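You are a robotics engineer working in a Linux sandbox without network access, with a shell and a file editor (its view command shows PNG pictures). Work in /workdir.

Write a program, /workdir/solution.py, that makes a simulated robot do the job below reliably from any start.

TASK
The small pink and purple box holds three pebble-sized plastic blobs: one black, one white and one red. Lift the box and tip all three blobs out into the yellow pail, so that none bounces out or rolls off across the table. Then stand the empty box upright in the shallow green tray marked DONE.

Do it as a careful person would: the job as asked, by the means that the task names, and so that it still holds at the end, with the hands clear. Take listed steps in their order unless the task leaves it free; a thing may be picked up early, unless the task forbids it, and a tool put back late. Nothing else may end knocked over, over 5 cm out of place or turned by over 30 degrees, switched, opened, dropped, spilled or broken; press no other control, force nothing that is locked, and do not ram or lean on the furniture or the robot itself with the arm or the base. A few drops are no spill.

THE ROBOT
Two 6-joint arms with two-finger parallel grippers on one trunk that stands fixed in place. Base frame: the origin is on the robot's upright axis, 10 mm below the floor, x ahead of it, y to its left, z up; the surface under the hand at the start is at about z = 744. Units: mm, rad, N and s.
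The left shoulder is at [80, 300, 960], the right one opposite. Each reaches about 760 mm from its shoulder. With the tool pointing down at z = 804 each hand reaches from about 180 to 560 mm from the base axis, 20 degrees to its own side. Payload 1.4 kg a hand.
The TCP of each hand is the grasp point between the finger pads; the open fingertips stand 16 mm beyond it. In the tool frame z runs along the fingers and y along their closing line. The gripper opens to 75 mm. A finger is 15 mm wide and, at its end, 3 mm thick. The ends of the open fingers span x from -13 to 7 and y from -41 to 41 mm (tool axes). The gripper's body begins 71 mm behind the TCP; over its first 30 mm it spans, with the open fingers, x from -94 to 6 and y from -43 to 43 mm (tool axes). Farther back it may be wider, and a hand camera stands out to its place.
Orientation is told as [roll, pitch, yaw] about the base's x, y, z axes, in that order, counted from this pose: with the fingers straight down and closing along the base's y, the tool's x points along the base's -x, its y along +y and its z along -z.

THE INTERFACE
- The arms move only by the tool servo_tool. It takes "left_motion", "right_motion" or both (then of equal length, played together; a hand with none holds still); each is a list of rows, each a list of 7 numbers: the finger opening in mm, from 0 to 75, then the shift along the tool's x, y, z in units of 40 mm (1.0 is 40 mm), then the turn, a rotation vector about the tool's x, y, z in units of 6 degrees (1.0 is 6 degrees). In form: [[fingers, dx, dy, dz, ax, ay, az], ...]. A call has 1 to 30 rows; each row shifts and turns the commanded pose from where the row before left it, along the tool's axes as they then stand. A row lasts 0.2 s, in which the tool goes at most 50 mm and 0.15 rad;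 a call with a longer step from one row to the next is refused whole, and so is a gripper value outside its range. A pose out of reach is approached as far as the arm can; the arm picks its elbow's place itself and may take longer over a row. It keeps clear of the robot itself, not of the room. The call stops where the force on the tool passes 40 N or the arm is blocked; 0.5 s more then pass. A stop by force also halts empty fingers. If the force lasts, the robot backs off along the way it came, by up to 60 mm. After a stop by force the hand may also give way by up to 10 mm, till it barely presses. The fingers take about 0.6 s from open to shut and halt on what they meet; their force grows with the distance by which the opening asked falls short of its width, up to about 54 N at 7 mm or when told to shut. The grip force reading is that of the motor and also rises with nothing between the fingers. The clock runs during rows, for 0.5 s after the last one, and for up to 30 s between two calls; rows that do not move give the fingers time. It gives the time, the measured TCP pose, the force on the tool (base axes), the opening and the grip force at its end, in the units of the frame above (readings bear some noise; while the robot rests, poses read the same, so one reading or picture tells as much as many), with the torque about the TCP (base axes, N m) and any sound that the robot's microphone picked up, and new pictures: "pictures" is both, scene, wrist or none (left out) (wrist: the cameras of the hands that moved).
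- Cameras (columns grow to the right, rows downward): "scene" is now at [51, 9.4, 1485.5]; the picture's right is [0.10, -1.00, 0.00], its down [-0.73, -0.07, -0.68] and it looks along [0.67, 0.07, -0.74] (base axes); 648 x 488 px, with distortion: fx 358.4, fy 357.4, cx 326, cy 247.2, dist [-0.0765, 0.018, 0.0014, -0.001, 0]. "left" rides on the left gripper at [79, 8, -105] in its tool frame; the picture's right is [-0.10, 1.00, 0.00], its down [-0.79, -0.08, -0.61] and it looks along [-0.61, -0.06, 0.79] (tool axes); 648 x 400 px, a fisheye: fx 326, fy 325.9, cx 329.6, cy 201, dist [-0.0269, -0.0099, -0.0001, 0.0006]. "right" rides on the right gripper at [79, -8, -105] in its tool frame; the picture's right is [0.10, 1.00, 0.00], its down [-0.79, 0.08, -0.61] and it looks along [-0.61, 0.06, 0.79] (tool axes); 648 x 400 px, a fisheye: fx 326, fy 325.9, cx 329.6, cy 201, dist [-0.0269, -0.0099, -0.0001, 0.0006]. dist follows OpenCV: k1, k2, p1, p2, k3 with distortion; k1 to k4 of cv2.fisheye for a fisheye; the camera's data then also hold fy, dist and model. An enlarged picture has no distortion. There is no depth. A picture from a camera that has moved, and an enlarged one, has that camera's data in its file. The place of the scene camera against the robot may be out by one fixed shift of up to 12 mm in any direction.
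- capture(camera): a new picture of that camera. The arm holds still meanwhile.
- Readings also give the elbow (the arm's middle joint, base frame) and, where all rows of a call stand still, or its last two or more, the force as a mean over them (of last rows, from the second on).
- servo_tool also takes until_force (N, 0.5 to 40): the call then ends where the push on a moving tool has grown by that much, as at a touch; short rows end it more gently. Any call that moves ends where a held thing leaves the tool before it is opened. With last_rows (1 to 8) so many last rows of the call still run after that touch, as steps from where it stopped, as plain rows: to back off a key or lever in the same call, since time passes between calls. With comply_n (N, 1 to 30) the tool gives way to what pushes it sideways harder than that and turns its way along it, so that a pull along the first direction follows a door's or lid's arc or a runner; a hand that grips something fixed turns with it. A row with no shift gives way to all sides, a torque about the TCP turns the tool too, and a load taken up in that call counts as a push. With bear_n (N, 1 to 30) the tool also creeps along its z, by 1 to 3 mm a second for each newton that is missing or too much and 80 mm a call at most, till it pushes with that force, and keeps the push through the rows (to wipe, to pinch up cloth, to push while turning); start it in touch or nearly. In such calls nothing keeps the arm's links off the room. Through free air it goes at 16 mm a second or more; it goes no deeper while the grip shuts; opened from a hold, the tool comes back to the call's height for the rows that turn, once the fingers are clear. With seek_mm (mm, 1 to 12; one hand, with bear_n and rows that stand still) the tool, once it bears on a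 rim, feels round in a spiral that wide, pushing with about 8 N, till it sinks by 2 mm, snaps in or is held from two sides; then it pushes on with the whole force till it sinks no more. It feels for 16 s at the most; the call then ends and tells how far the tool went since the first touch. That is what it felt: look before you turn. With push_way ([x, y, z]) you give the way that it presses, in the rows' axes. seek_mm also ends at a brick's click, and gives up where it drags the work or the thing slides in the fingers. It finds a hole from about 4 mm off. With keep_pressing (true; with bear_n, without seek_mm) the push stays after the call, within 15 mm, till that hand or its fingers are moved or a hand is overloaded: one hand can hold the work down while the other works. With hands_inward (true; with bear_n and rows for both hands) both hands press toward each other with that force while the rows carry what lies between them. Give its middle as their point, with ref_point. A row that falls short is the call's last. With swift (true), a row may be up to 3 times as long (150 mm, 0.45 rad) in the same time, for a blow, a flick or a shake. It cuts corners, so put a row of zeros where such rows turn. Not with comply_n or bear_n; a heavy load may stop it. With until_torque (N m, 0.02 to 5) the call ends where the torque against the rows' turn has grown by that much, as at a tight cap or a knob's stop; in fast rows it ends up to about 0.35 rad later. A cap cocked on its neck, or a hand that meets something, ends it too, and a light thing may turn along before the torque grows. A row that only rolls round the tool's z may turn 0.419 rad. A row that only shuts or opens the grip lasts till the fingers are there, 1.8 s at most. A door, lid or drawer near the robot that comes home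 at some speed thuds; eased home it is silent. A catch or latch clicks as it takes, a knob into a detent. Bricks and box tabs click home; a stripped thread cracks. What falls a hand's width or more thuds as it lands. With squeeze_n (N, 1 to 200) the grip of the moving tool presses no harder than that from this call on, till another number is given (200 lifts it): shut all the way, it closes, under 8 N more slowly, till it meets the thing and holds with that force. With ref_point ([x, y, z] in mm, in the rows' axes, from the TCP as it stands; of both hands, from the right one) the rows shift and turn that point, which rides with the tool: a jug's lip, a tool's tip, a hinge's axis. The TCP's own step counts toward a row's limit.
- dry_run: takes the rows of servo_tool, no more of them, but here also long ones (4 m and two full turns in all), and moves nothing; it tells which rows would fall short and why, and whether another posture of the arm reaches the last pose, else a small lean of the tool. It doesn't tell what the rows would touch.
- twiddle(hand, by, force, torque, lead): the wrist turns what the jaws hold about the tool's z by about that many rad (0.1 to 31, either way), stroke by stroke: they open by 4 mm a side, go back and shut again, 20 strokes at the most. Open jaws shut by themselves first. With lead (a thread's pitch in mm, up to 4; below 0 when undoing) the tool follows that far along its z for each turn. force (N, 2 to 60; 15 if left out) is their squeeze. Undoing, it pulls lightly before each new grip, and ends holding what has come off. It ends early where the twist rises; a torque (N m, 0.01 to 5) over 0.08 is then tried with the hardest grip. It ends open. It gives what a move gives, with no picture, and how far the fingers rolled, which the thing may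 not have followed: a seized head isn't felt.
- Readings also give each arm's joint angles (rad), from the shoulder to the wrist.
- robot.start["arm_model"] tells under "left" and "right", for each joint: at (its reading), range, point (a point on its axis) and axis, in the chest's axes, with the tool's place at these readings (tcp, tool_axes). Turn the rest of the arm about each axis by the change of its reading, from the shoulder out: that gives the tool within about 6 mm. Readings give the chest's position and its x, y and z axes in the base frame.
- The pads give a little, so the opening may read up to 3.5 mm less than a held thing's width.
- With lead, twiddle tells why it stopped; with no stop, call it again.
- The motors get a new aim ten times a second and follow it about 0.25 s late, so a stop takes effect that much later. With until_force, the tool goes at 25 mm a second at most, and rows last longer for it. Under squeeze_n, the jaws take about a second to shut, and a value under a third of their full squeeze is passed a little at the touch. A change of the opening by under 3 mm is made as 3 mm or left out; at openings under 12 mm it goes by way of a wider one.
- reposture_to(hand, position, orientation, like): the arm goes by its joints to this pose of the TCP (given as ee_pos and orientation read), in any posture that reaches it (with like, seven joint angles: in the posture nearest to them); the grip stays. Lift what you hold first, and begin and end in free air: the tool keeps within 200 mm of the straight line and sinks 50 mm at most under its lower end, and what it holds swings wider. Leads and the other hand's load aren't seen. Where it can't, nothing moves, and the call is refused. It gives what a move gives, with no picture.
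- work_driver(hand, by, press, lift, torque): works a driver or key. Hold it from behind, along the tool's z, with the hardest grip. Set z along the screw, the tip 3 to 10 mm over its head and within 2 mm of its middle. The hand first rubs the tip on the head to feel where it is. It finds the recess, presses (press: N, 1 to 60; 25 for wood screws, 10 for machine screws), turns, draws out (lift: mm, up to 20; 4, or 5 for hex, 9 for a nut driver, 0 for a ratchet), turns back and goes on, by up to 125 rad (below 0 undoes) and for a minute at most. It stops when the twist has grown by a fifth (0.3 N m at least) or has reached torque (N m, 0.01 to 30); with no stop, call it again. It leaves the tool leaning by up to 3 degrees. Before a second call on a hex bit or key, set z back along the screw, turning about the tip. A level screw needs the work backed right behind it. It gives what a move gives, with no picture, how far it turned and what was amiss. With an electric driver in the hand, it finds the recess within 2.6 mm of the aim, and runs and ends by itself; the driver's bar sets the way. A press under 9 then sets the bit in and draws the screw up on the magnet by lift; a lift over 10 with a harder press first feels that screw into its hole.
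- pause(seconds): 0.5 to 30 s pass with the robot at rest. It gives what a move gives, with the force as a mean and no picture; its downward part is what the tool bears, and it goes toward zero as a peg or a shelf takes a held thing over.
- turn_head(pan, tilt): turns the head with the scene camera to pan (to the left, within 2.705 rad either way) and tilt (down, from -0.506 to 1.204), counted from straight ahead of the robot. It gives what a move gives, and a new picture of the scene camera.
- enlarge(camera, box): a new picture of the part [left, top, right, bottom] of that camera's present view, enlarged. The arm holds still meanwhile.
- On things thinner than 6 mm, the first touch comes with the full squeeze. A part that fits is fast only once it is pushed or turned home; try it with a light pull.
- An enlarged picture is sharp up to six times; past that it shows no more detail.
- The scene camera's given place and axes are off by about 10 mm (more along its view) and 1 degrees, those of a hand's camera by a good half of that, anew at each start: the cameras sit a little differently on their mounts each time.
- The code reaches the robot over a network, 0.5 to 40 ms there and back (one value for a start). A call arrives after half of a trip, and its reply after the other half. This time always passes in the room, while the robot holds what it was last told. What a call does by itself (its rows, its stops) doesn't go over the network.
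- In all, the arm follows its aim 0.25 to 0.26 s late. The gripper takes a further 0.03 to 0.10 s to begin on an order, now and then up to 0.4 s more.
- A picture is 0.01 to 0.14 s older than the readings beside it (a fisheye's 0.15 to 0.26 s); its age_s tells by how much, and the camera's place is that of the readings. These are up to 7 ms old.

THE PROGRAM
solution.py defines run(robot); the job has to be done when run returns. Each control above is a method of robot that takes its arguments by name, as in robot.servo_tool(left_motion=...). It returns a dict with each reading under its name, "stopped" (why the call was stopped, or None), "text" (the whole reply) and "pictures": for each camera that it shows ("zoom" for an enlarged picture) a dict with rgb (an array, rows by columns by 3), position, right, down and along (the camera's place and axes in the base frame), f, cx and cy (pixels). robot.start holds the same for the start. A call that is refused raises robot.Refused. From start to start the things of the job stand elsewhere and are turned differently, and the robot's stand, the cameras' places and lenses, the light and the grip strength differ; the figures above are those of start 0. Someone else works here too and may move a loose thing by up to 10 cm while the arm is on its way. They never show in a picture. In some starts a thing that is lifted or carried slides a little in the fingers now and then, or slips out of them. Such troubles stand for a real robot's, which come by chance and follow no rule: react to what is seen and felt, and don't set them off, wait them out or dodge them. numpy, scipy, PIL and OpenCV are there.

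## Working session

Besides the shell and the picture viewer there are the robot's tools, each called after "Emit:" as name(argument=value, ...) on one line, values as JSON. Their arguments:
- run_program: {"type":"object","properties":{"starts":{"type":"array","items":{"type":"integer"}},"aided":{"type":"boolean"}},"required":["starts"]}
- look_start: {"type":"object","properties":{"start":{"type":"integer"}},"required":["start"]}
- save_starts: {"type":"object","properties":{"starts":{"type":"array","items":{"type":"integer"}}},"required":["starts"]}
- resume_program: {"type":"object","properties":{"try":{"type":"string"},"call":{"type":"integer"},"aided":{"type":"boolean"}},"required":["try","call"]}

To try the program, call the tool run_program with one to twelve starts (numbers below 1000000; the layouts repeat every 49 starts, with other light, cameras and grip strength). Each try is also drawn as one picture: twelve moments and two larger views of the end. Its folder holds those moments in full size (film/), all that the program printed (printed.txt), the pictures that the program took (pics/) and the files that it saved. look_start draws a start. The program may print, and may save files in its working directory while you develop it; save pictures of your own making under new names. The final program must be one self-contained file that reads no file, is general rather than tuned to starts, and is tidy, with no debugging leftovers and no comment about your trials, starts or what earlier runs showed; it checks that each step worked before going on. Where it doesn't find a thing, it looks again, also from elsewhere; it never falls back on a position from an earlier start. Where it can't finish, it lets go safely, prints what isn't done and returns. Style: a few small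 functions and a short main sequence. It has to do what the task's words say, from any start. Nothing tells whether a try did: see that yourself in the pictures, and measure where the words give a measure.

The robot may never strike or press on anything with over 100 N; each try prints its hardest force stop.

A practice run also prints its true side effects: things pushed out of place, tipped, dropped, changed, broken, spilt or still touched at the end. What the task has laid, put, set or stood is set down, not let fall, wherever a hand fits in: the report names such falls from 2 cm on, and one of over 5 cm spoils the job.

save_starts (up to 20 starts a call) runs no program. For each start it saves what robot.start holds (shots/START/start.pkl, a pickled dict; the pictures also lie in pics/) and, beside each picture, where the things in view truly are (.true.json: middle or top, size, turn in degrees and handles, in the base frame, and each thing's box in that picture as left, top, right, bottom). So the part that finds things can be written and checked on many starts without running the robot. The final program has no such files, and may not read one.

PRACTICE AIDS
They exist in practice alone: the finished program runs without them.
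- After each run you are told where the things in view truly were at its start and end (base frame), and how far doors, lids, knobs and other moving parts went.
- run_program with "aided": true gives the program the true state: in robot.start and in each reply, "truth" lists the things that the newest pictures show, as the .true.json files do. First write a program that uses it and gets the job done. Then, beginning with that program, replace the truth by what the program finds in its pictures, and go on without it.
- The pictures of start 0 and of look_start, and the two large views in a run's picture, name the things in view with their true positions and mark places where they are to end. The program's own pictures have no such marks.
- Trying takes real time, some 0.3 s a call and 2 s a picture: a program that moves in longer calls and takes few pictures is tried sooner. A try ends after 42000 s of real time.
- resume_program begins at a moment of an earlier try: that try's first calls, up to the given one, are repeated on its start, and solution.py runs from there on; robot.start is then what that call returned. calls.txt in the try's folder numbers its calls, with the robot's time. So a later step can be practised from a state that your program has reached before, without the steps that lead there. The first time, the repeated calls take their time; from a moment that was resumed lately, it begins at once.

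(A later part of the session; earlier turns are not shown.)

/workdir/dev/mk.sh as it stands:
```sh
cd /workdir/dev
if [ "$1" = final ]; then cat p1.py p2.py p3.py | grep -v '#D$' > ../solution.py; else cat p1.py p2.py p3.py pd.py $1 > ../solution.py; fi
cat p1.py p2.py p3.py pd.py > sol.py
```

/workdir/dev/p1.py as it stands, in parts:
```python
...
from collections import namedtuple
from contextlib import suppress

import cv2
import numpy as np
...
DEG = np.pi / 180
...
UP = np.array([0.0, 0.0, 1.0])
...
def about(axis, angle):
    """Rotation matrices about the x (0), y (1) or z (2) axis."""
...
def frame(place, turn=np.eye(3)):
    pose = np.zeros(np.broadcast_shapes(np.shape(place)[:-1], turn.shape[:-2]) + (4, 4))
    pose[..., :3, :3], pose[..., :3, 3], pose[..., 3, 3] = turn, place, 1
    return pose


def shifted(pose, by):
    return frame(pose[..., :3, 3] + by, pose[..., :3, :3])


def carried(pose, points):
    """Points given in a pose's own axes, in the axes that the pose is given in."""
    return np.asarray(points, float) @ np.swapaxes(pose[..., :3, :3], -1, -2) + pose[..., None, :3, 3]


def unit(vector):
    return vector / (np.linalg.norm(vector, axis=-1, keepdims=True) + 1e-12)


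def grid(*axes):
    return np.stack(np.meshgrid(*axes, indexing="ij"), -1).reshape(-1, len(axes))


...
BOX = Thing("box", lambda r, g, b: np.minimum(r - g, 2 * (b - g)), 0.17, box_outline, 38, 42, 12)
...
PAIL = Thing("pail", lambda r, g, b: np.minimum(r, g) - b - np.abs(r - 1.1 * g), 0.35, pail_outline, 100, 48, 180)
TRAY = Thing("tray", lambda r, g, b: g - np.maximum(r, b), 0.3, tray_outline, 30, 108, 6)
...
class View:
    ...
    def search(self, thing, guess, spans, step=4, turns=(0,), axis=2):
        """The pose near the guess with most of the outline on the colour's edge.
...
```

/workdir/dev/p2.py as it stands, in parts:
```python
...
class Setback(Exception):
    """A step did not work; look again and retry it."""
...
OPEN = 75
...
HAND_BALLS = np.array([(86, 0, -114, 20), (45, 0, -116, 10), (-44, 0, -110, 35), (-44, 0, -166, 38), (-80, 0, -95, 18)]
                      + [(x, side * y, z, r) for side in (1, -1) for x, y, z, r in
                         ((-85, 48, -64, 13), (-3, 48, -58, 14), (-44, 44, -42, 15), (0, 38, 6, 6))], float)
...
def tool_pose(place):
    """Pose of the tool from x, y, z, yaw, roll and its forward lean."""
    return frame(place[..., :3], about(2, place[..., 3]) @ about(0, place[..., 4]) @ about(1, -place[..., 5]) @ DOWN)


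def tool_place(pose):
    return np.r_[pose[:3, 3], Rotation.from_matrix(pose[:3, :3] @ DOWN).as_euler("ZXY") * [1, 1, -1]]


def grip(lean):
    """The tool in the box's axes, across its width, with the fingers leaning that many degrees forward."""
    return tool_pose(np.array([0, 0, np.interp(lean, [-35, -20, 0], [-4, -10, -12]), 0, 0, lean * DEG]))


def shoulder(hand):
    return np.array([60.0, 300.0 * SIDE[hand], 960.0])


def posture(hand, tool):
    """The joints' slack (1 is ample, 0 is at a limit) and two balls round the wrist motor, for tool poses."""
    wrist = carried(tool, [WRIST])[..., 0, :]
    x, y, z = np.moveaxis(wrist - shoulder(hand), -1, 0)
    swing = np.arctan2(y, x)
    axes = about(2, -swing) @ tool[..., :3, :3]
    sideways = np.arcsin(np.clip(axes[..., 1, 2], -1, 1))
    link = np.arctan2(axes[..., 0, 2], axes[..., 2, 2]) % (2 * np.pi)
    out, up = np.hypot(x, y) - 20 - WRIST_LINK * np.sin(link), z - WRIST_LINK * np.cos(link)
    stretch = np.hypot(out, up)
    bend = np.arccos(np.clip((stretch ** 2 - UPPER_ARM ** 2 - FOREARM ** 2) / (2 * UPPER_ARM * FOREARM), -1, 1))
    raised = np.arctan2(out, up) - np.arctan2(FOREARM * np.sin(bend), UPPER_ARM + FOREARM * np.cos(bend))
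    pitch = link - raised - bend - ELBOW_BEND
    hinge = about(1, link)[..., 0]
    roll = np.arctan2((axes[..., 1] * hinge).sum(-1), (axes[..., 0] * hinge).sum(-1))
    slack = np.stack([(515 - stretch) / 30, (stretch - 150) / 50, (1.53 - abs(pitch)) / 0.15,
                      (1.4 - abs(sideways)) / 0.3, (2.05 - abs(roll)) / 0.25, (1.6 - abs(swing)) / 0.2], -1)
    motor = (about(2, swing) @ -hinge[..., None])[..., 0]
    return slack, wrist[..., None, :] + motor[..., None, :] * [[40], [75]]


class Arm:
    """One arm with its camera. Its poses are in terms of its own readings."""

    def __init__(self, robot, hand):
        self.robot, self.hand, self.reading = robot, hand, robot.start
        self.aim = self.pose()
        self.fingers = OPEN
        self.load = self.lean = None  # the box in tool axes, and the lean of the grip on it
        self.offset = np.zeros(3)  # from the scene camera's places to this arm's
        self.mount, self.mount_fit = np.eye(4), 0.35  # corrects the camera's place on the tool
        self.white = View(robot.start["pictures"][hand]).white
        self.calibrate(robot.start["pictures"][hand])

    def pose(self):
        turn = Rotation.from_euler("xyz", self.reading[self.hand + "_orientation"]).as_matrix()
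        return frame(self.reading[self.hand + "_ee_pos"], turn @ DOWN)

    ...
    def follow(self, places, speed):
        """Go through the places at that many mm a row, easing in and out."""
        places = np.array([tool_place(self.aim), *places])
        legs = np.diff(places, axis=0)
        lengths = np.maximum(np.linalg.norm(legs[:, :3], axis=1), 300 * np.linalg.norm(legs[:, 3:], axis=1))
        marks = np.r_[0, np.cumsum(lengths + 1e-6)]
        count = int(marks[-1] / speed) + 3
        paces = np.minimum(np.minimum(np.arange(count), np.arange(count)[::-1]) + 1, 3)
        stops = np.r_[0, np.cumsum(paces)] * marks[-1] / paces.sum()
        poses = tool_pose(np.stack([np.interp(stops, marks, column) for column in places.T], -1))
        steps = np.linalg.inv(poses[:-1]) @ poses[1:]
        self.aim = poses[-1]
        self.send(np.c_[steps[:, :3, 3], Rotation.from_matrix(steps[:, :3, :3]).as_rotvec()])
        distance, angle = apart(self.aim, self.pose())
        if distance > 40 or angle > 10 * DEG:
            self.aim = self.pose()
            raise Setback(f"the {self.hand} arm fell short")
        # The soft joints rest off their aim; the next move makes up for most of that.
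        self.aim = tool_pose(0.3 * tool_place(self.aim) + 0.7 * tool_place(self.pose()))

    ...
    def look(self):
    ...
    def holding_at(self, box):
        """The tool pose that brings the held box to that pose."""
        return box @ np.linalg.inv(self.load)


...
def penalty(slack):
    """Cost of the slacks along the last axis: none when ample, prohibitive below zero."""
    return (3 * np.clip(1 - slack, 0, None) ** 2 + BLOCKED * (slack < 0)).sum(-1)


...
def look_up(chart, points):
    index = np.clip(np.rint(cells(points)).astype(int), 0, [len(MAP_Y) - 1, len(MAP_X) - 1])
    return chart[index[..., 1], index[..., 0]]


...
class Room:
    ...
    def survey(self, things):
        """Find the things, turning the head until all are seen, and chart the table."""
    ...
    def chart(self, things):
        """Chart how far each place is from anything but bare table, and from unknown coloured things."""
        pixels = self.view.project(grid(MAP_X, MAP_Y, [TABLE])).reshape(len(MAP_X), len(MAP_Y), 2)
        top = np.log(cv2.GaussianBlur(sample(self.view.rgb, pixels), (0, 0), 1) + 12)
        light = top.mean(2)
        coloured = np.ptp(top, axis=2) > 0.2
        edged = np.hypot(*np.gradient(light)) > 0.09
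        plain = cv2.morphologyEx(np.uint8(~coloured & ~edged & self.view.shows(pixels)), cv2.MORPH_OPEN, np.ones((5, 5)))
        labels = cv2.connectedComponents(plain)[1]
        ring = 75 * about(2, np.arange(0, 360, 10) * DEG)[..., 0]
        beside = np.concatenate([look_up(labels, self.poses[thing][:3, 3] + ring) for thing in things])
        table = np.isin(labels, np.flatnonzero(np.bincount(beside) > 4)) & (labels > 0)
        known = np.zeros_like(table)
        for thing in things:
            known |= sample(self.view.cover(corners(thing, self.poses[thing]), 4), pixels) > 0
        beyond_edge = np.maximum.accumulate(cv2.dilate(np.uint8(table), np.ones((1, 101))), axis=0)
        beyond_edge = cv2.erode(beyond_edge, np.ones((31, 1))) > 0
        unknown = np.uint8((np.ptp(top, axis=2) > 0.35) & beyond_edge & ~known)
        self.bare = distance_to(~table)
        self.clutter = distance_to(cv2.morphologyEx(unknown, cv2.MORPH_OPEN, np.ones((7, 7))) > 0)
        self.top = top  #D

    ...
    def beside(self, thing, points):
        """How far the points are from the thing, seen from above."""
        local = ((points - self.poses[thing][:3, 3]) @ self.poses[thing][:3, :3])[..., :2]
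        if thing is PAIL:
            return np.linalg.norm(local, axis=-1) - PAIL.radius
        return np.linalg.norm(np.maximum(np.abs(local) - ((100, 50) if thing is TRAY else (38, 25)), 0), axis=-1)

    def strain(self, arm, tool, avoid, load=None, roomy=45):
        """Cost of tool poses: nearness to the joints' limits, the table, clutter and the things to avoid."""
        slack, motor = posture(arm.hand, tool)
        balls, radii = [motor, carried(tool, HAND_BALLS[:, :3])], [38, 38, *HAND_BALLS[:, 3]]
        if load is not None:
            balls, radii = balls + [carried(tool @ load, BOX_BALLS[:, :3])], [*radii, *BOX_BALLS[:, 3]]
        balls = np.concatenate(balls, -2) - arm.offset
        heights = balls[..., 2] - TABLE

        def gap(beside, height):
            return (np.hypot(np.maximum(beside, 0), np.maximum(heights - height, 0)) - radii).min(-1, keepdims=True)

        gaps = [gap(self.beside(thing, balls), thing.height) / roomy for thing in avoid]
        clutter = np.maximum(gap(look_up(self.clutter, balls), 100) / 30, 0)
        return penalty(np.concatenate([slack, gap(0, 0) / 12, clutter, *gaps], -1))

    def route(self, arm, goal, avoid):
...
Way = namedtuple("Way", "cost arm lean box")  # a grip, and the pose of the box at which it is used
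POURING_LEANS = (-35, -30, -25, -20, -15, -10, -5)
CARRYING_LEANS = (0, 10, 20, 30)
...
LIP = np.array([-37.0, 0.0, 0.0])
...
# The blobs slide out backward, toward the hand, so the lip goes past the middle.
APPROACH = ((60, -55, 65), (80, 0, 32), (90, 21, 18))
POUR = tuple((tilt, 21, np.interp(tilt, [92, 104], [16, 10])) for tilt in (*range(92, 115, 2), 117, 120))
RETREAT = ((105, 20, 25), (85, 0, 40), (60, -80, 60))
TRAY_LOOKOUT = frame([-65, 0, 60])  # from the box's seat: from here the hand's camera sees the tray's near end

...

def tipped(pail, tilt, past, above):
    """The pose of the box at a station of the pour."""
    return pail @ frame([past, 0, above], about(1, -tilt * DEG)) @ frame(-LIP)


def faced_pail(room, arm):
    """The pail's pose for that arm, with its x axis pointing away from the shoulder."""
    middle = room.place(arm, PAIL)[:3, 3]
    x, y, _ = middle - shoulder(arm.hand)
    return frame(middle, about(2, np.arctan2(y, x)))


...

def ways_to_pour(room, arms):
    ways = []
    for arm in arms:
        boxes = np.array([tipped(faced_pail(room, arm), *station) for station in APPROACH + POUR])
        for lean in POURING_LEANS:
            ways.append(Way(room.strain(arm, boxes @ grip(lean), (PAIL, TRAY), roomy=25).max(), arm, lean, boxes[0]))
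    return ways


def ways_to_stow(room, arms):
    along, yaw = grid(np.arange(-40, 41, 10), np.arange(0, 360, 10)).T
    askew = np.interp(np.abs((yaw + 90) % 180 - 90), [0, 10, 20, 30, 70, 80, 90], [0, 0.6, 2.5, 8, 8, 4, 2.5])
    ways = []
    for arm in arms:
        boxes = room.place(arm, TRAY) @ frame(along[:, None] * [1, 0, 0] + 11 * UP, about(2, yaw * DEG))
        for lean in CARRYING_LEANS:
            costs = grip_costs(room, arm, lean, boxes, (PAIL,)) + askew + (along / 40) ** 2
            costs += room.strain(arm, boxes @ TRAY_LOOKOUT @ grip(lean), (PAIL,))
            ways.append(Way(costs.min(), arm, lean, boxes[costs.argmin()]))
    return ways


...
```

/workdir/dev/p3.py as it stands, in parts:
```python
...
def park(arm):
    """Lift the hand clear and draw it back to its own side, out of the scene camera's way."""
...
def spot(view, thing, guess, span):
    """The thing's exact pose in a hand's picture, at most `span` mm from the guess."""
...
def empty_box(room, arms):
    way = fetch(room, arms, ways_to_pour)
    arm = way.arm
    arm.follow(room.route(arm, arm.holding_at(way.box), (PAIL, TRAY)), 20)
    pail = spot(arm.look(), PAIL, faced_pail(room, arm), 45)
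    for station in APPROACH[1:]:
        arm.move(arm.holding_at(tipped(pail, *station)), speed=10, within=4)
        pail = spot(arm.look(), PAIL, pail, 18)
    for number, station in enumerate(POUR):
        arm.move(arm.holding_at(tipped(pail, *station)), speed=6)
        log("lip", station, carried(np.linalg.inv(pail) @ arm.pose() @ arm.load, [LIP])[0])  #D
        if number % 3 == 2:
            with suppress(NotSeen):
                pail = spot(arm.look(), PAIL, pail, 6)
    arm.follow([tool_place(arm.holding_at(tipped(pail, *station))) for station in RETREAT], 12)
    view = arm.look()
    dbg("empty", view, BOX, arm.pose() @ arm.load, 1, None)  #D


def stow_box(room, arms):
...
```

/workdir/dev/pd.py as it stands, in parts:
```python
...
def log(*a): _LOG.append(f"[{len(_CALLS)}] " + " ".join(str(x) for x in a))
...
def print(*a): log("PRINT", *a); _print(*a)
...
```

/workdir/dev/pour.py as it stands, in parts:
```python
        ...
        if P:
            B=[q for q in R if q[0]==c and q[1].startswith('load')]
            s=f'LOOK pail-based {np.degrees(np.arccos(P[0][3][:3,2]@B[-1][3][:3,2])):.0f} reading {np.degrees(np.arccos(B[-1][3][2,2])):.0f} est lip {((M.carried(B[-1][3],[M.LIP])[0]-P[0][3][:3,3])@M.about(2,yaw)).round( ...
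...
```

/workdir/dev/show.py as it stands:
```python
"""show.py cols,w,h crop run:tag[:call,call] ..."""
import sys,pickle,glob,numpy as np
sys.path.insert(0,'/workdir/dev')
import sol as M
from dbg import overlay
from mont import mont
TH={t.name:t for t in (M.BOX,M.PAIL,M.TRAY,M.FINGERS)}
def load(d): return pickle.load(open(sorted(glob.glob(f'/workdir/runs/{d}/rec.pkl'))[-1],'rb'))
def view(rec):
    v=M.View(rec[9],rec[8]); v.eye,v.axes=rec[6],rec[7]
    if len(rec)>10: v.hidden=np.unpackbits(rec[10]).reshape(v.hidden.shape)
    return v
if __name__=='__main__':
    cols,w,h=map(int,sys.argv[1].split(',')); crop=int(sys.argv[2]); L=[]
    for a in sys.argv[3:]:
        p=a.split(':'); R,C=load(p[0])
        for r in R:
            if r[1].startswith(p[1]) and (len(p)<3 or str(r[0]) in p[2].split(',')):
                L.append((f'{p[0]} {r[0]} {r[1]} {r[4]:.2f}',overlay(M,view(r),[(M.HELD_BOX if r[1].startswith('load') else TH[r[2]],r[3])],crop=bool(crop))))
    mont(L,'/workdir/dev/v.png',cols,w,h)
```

View /workdir/dev/v.png

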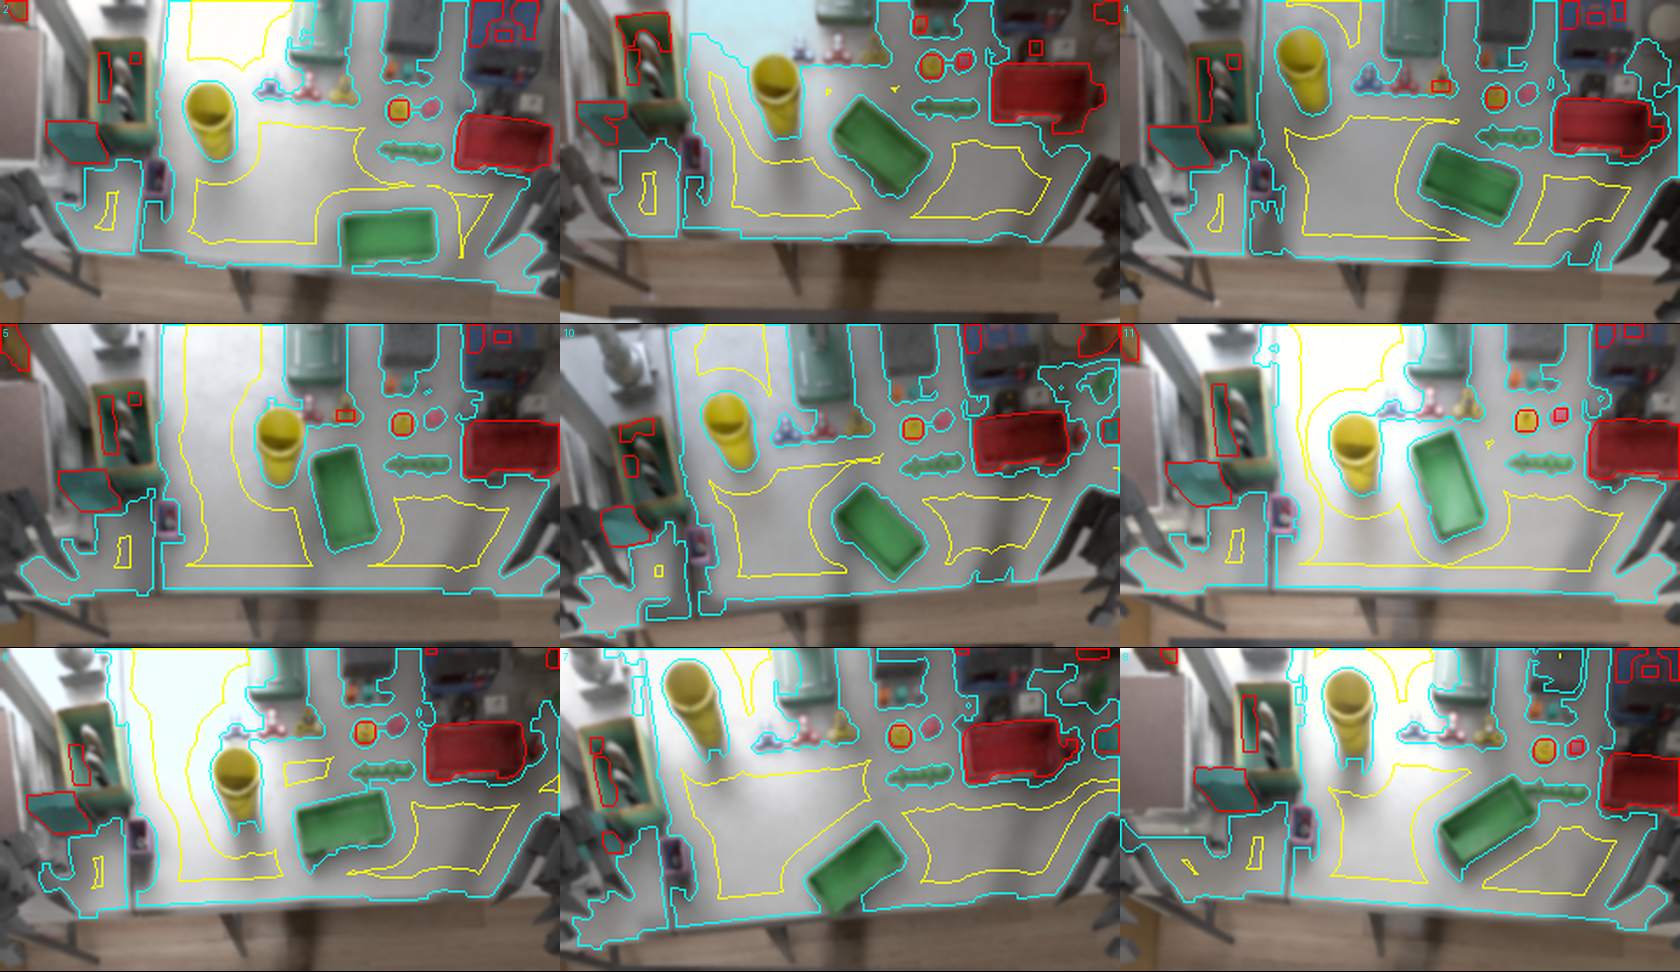

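```bash
cd /workdir && python3 - <<'E'
s=open('dev/p2.py').read()
s=s.replace('''        coloured = np.ptp(top, axis=2) > 0.2
''','''        coloured = (np.ptp(top, axis=2) > 0.2) & (light < np.log(235))
''')
s=s.replace('''        unknown = np.uint8((np.ptp(top, axis=2) > 0.35) & beyond_edge & ~known)
''','''        unknown = np.uint8(~table & beyond_edge & ~known)
''').replace("cv2.MORPH_OPEN, np.ones((7, 7))) > 0)","cv2.MORPH_OPEN, np.ones((13, 13))) > 0)").replace("and from unknown coloured things.","and from large unknown things.")
s=s.replace('''        clutter = np.maximum(gap(look_up(self.clutter, balls), 100) / 30, 0)
        return penalty(np.concatenate([slack, gap(0, 0) / 12, clutter, *gaps], -1))
''','''        clutter = np.maximum(gap(look_up(self.clutter, balls), 90) / 30, 0)
        return penalty(np.concatenate([slack, gap(0, 0) / 12, *gaps], -1)) + 4 * penalty(clutter)
''')
s=s.replace('''    """The joints' slack (1 is ample, 0 is at a limit) and two balls round the wrist motor, for tool poses."""''','''    """For tool poses: the joints' slack (1 is ample, 0 a limit), the wrist motor's balls, the shoulder's angle."""''')
s=s.replace("motor[..., None, :] * [[40], [75]]\n","motor[..., None, :] * [[40], [75]], raised\n")
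s=s.replace("slack, motor = posture(","slack, motor, _ = posture(")
s=s.replace('''class Arm:''','''def friction_lag(hand, before, after):
    """Where the shoulder's friction leaves the tool, from its aim, at the end of a move between two places."""
    last_bit = (after - before) / max(np.linalg.norm((after - before) * np.repeat([1, 300], 3)) / 40, 1)
    sense = np.sign(np.diff(posture(hand, tool_pose(np.array([after - last_bit, after])))[2]))
    reach = after[:3] - shoulder(hand)
    return -0.012 * sense * np.cross(unit(np.cross(UP, reach)), reach)


class Arm:''')
s=s.replace('''        self.aim = self.pose()
        self.fingers = OPEN''','''        self.aim, self.lag = self.pose(), np.zeros(3)
        self.fingers = OPEN''')
s=s.replace('''        places = np.array([tool_place(self.aim), *places])
''','''        places = np.array([tool_place(self.pose()), *places])
        lag = friction_lag(self.hand, *places[-2:])
        places[0], self.lag = tool_place(shifted(self.aim, lag - self.lag)), lag
''')
open('dev/p2.py','w').write(s)
E
sh dev/mk.sh; cat > dev/t.py <<'E'
import sys; sys.path.insert(0,'/workdir/dev')
import numpy as np, sol as M
D=np.arange(350,800,2.)
for lean in (-35,-25,-20,-15,-10,-5,0):
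    o=[]
    for st in M.APPROACH+(M.POUR[4],M.POUR[9],M.POUR[-2],M.POUR[-1]):
        pail=M.frame(np.c_[60+D,300+0*D,835+0*D]); tool=M.tipped(pail,*st)@M.grip(lean); sl=M.posture('left',tool)[0]; ok=sl.min(1)>0
        cam=M.carried(np.linalg.inv(pail[0])@tool[0],M.HAND_BALLS[:1,:3])[0]
        o.append(f'{st[0]}:{D[ok].min():.0f}-{D[ok].max():.0f}'+(f'({cam[0]:.0f},{cam[2]:.0f})' if st[0]>100 else ''))
    print(lean,*o)
E
python3 dev/t.py; grep scene runs/011_start8/log.txt | head -3
```

```text
-35 60:350-586 80:350-642 90:350-670 100:350-710 110:378-742(-120,-7) 117:396-758(-117,-25) 120:426-764(-115,-32)
-25 60:350-628 80:350-678 90:350-700 100:366-732 110:410-754(-105,-28) 117:506-762(-100,-43) 120:540-764(-97,-50)
-20 60:350-650 80:350-694 90:350-710 100:376-738 110:474-756(-96,-38) 117:554-760(-90,-52) 120:582-762(-86,-57)
-15 60:350-672 80:350-710 90:356-722 100:396-744 110:528-756(-88,-47) 117:596-758(-80,-60) 120:620-756(-76,-65)
-10 60:350-692 80:350-724 90:368-730 100:464-748 110:574-754(-79,-56) 117:630-752(-70,-68) 120:648-750(-66,-72)
-5 60:350-712 80:366-734 90:378-738 100:518-748 110:610-750(-69,-64) 117:656-744(-59,-74) 120:670-738(-55,-78)
0 60:350-730 80:380-744 90:450-740 100:564-746 110:640-742(-58,-71) 117:674-732(-48,-80) 120:684-726(-43,-83)
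[3] scene box [498.3 215.3 767.7] fit=0.96 
[3] scene pail [703.6 101.1 838.9] fit=0.98 
[3] scene tray [ 519.1 -199.8  751.5] fit=0.97 
```

```bash
cd /workdir && python3 - <<'E'
s=open('dev/p2.py').read()
a=s.index("APPROACH = "); b=s.index("TRAY_LOOKOUT =")
s=s[:a]+'''APPROACH = ((72, -45, 55), (82, 5, 30), (90, 21, 18))
POUR = tuple((tilt, 21, np.interp(tilt, [92, 104], [15, 10])) for tilt in (*range(92, 115, 2), 117, 120))
RETREAT = ((105, 20, 25), (88, 0, 40), (68, -60, 55))
'''+s[b:]
s=s.replace("POURING_LEANS = (-35, -30, -25, -20, -15, -10, -5)","POURING_LEANS = (-35, -30, -25, -20)")
a=s.index("def tipped("); b=s.index("def faced_pail(")
s=s[:a]+'''def tipping(hand, load, pail, station):
    """The tool's pose at a station of the pour. While no blob can fall yet, a stretched arm stays short of it."""
    tilt, past, above = station
    lips = grid(past - np.arange(0, max(3 * (99 - tilt), 1), 3), [0], [above])
    tools = pail @ frame(lips, about(1, -tilt * DEG)) @ frame(-LIP) @ np.linalg.inv(load)
    return tools[np.minimum(posture(hand, tools)[0][:, 0], 0.5).argmax()]


'''+s[b:]
a=s.index("def ways_to_pour("); b=s.index("def ways_to_stow(")
s=s[:a]+'''def ways_to_pour(room, arms):
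    ways = []
    for arm, lean in product(arms, POURING_LEANS):
        load = np.linalg.inv(grip(lean))
        tools = np.array([tipping(arm.hand, load, faced_pail(room, arm), station) for station in APPROACH + POUR])
        ways.append(Way(room.strain(arm, tools, (PAIL, TRAY)).max(), arm, lean, tools[0] @ load))
    return ways


'''+s[b:]
s=s.replace('''        gaps = [gap(self.beside(thing, balls), thing.height) / roomy for thing in avoid]
        clutter = np.maximum(gap(look_up(self.clutter, balls), 90) / 30, 0)
        return penalty(np.concatenate([slack, gap(0, 0) / 12, *gaps], -1)) + 4 * penalty(clutter)
''','''        cost = penalty(slack) + penalty(gap(0, 0) / 12) + 4 * penalty(gap(look_up(self.clutter, balls), 90).clip(0) / 30)
        for thing in avoid:
            room = gap(self.beside(thing, balls), thing.height)
            cost += 4 * penalty(room.clip(0) / 30) if thing is TRAY else penalty(room / 45)
        return cost
''').replace("load=None, roomy=45):","load=None):")
open('dev/p2.py','w').write(s)
s=open('dev/p1.py').read()
s=s.replace("from contextlib import suppress\n","from contextlib import suppress\nfrom itertools import product\n")
open('dev/p1.py','w').write(s)
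s=open('dev/p3.py').read()
s=s.replace("arm.holding_at(tipped(pail, *station))","tipping(arm.hand, arm.load, pail, station)")
s=s.replace('''    view = arm.look()
    log("final", (np.linalg.inv(tray) @ spot(view, BOX, box, 18))[:3, 2:].T)  #D
    park(arm)
''','''    seated = np.linalg.inv(tray) @ spot(arm.look(), BOX, box, 18)
    log("final", seated[:3, 3], np.arccos(seated[2, 2]) / DEG)  #D
    park(arm)
    room.survey((BOX, TRAY))
    log("final2", (np.linalg.inv(room.poses[TRAY]) @ room.poses[BOX])[:3, 3])  #D
    if seated[2, 2] < np.cos(10 * DEG) or seated[2, 3] > 20 or room.beside(TRAY, room.poses[BOX][:3, 3]) > 0:
        raise Setback("the box does not stand upright in the tray")
''')
open('dev/p3.py','w').write(s)
s=open('dev/pour.py').read()
s=s.replace("B=[q for q in R if q[0]==c and q[1].startswith('load')]","B=[q for q in R if q[0]==c and q[1].startswith('load')]; B=B if B[-1][4]>max(.5,B[0][4]+.15) else B[:1]")
open('dev/pour.py','w').write(s)
E
cat > dev/sum.py <<'E'
"""one compact block per run"""
import sys,glob,re; sys.path.insert(0,'/workdir/dev')
import numpy as np, sol as M
from show import load
for p in sys.argv[1:]:
  for d in sorted(glob.glob(f'/workdir/runs/{p}*'),key=lambda d:int(d.split('start')[1])):
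    d=d.split('/')[-1]; R,C=load(d); T=open(f'/workdir/runs/{d}/log.txt').read().split('\n')
    takes=' '.join(l.split()[2][0]+l.split()[3]+'/'+l.split()[4] for l in T if '] take' in l)
    mf=lambda t:min([r[4] for r in R if r[1]==t] or [9])
    mo=[max(r[4] for r in R if r[1]=='mount '+h) for h in ('left','right')]
    print(f"{d}: {takes} | fit box {mf('box'):.2f} pail {mf('pail'):.2f} tray {mf('tray'):.2f} mount {mo[0]:.2f} {mo[1]:.2f} | touch",*[l.split('[')[2].split(']')[0].split()[2] for l in T if '] touch' in l],'| route',max([float(l.split()[-1]) for l in T if '] route' in l] or [0]))
    pail=None; L=[]
    for n,k,r in C:
        Tt={t['name']:t for t in r.get('truth',[])}; h='left' if 'left_motion' in k else 'right'
        if 'small pail' in Tt: pail=np.array(Tt['small pail']['centre'])+[0,0,50]
        b=Tt.get('small printed box')
        if b and pail is not None and b['tilt']>88:
            x,y,_=pail-M.shoulder(h); L.append([b['tilt'],*((np.array(b['centre'])-pail)@M.about(2,np.arctan2(y,x))+M.about(1,-b['tilt']*M.DEG)@[-37,0,19]),bool(r.get('heard'))])
    if L:
        L=np.array(L); K=L[(L[:,0]>=100)&(L[:,0]<=114)]
        if len(K): print('   true lip',K[:,1:4].min(0).round().astype(int),K[:,1:4].max(0).round().astype(int),'zmin',int(L[:,3].min()),'max tilt',L[:,0].max(),'thuds',L[L[:,4]>0,0])
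    for l in T:
        m=re.search(r'load1.*fit=(\S+) d=\[(.*?)\]',l)
        if re.search('PRINT|STOPPED|Error',l) or (m and float(m[1])>.6 and np.linalg.norm(np.array(m[2].split(),float))>7): print('   ',l[:130])
E
sh dev/mk.sh
```

```text
(no output)
```

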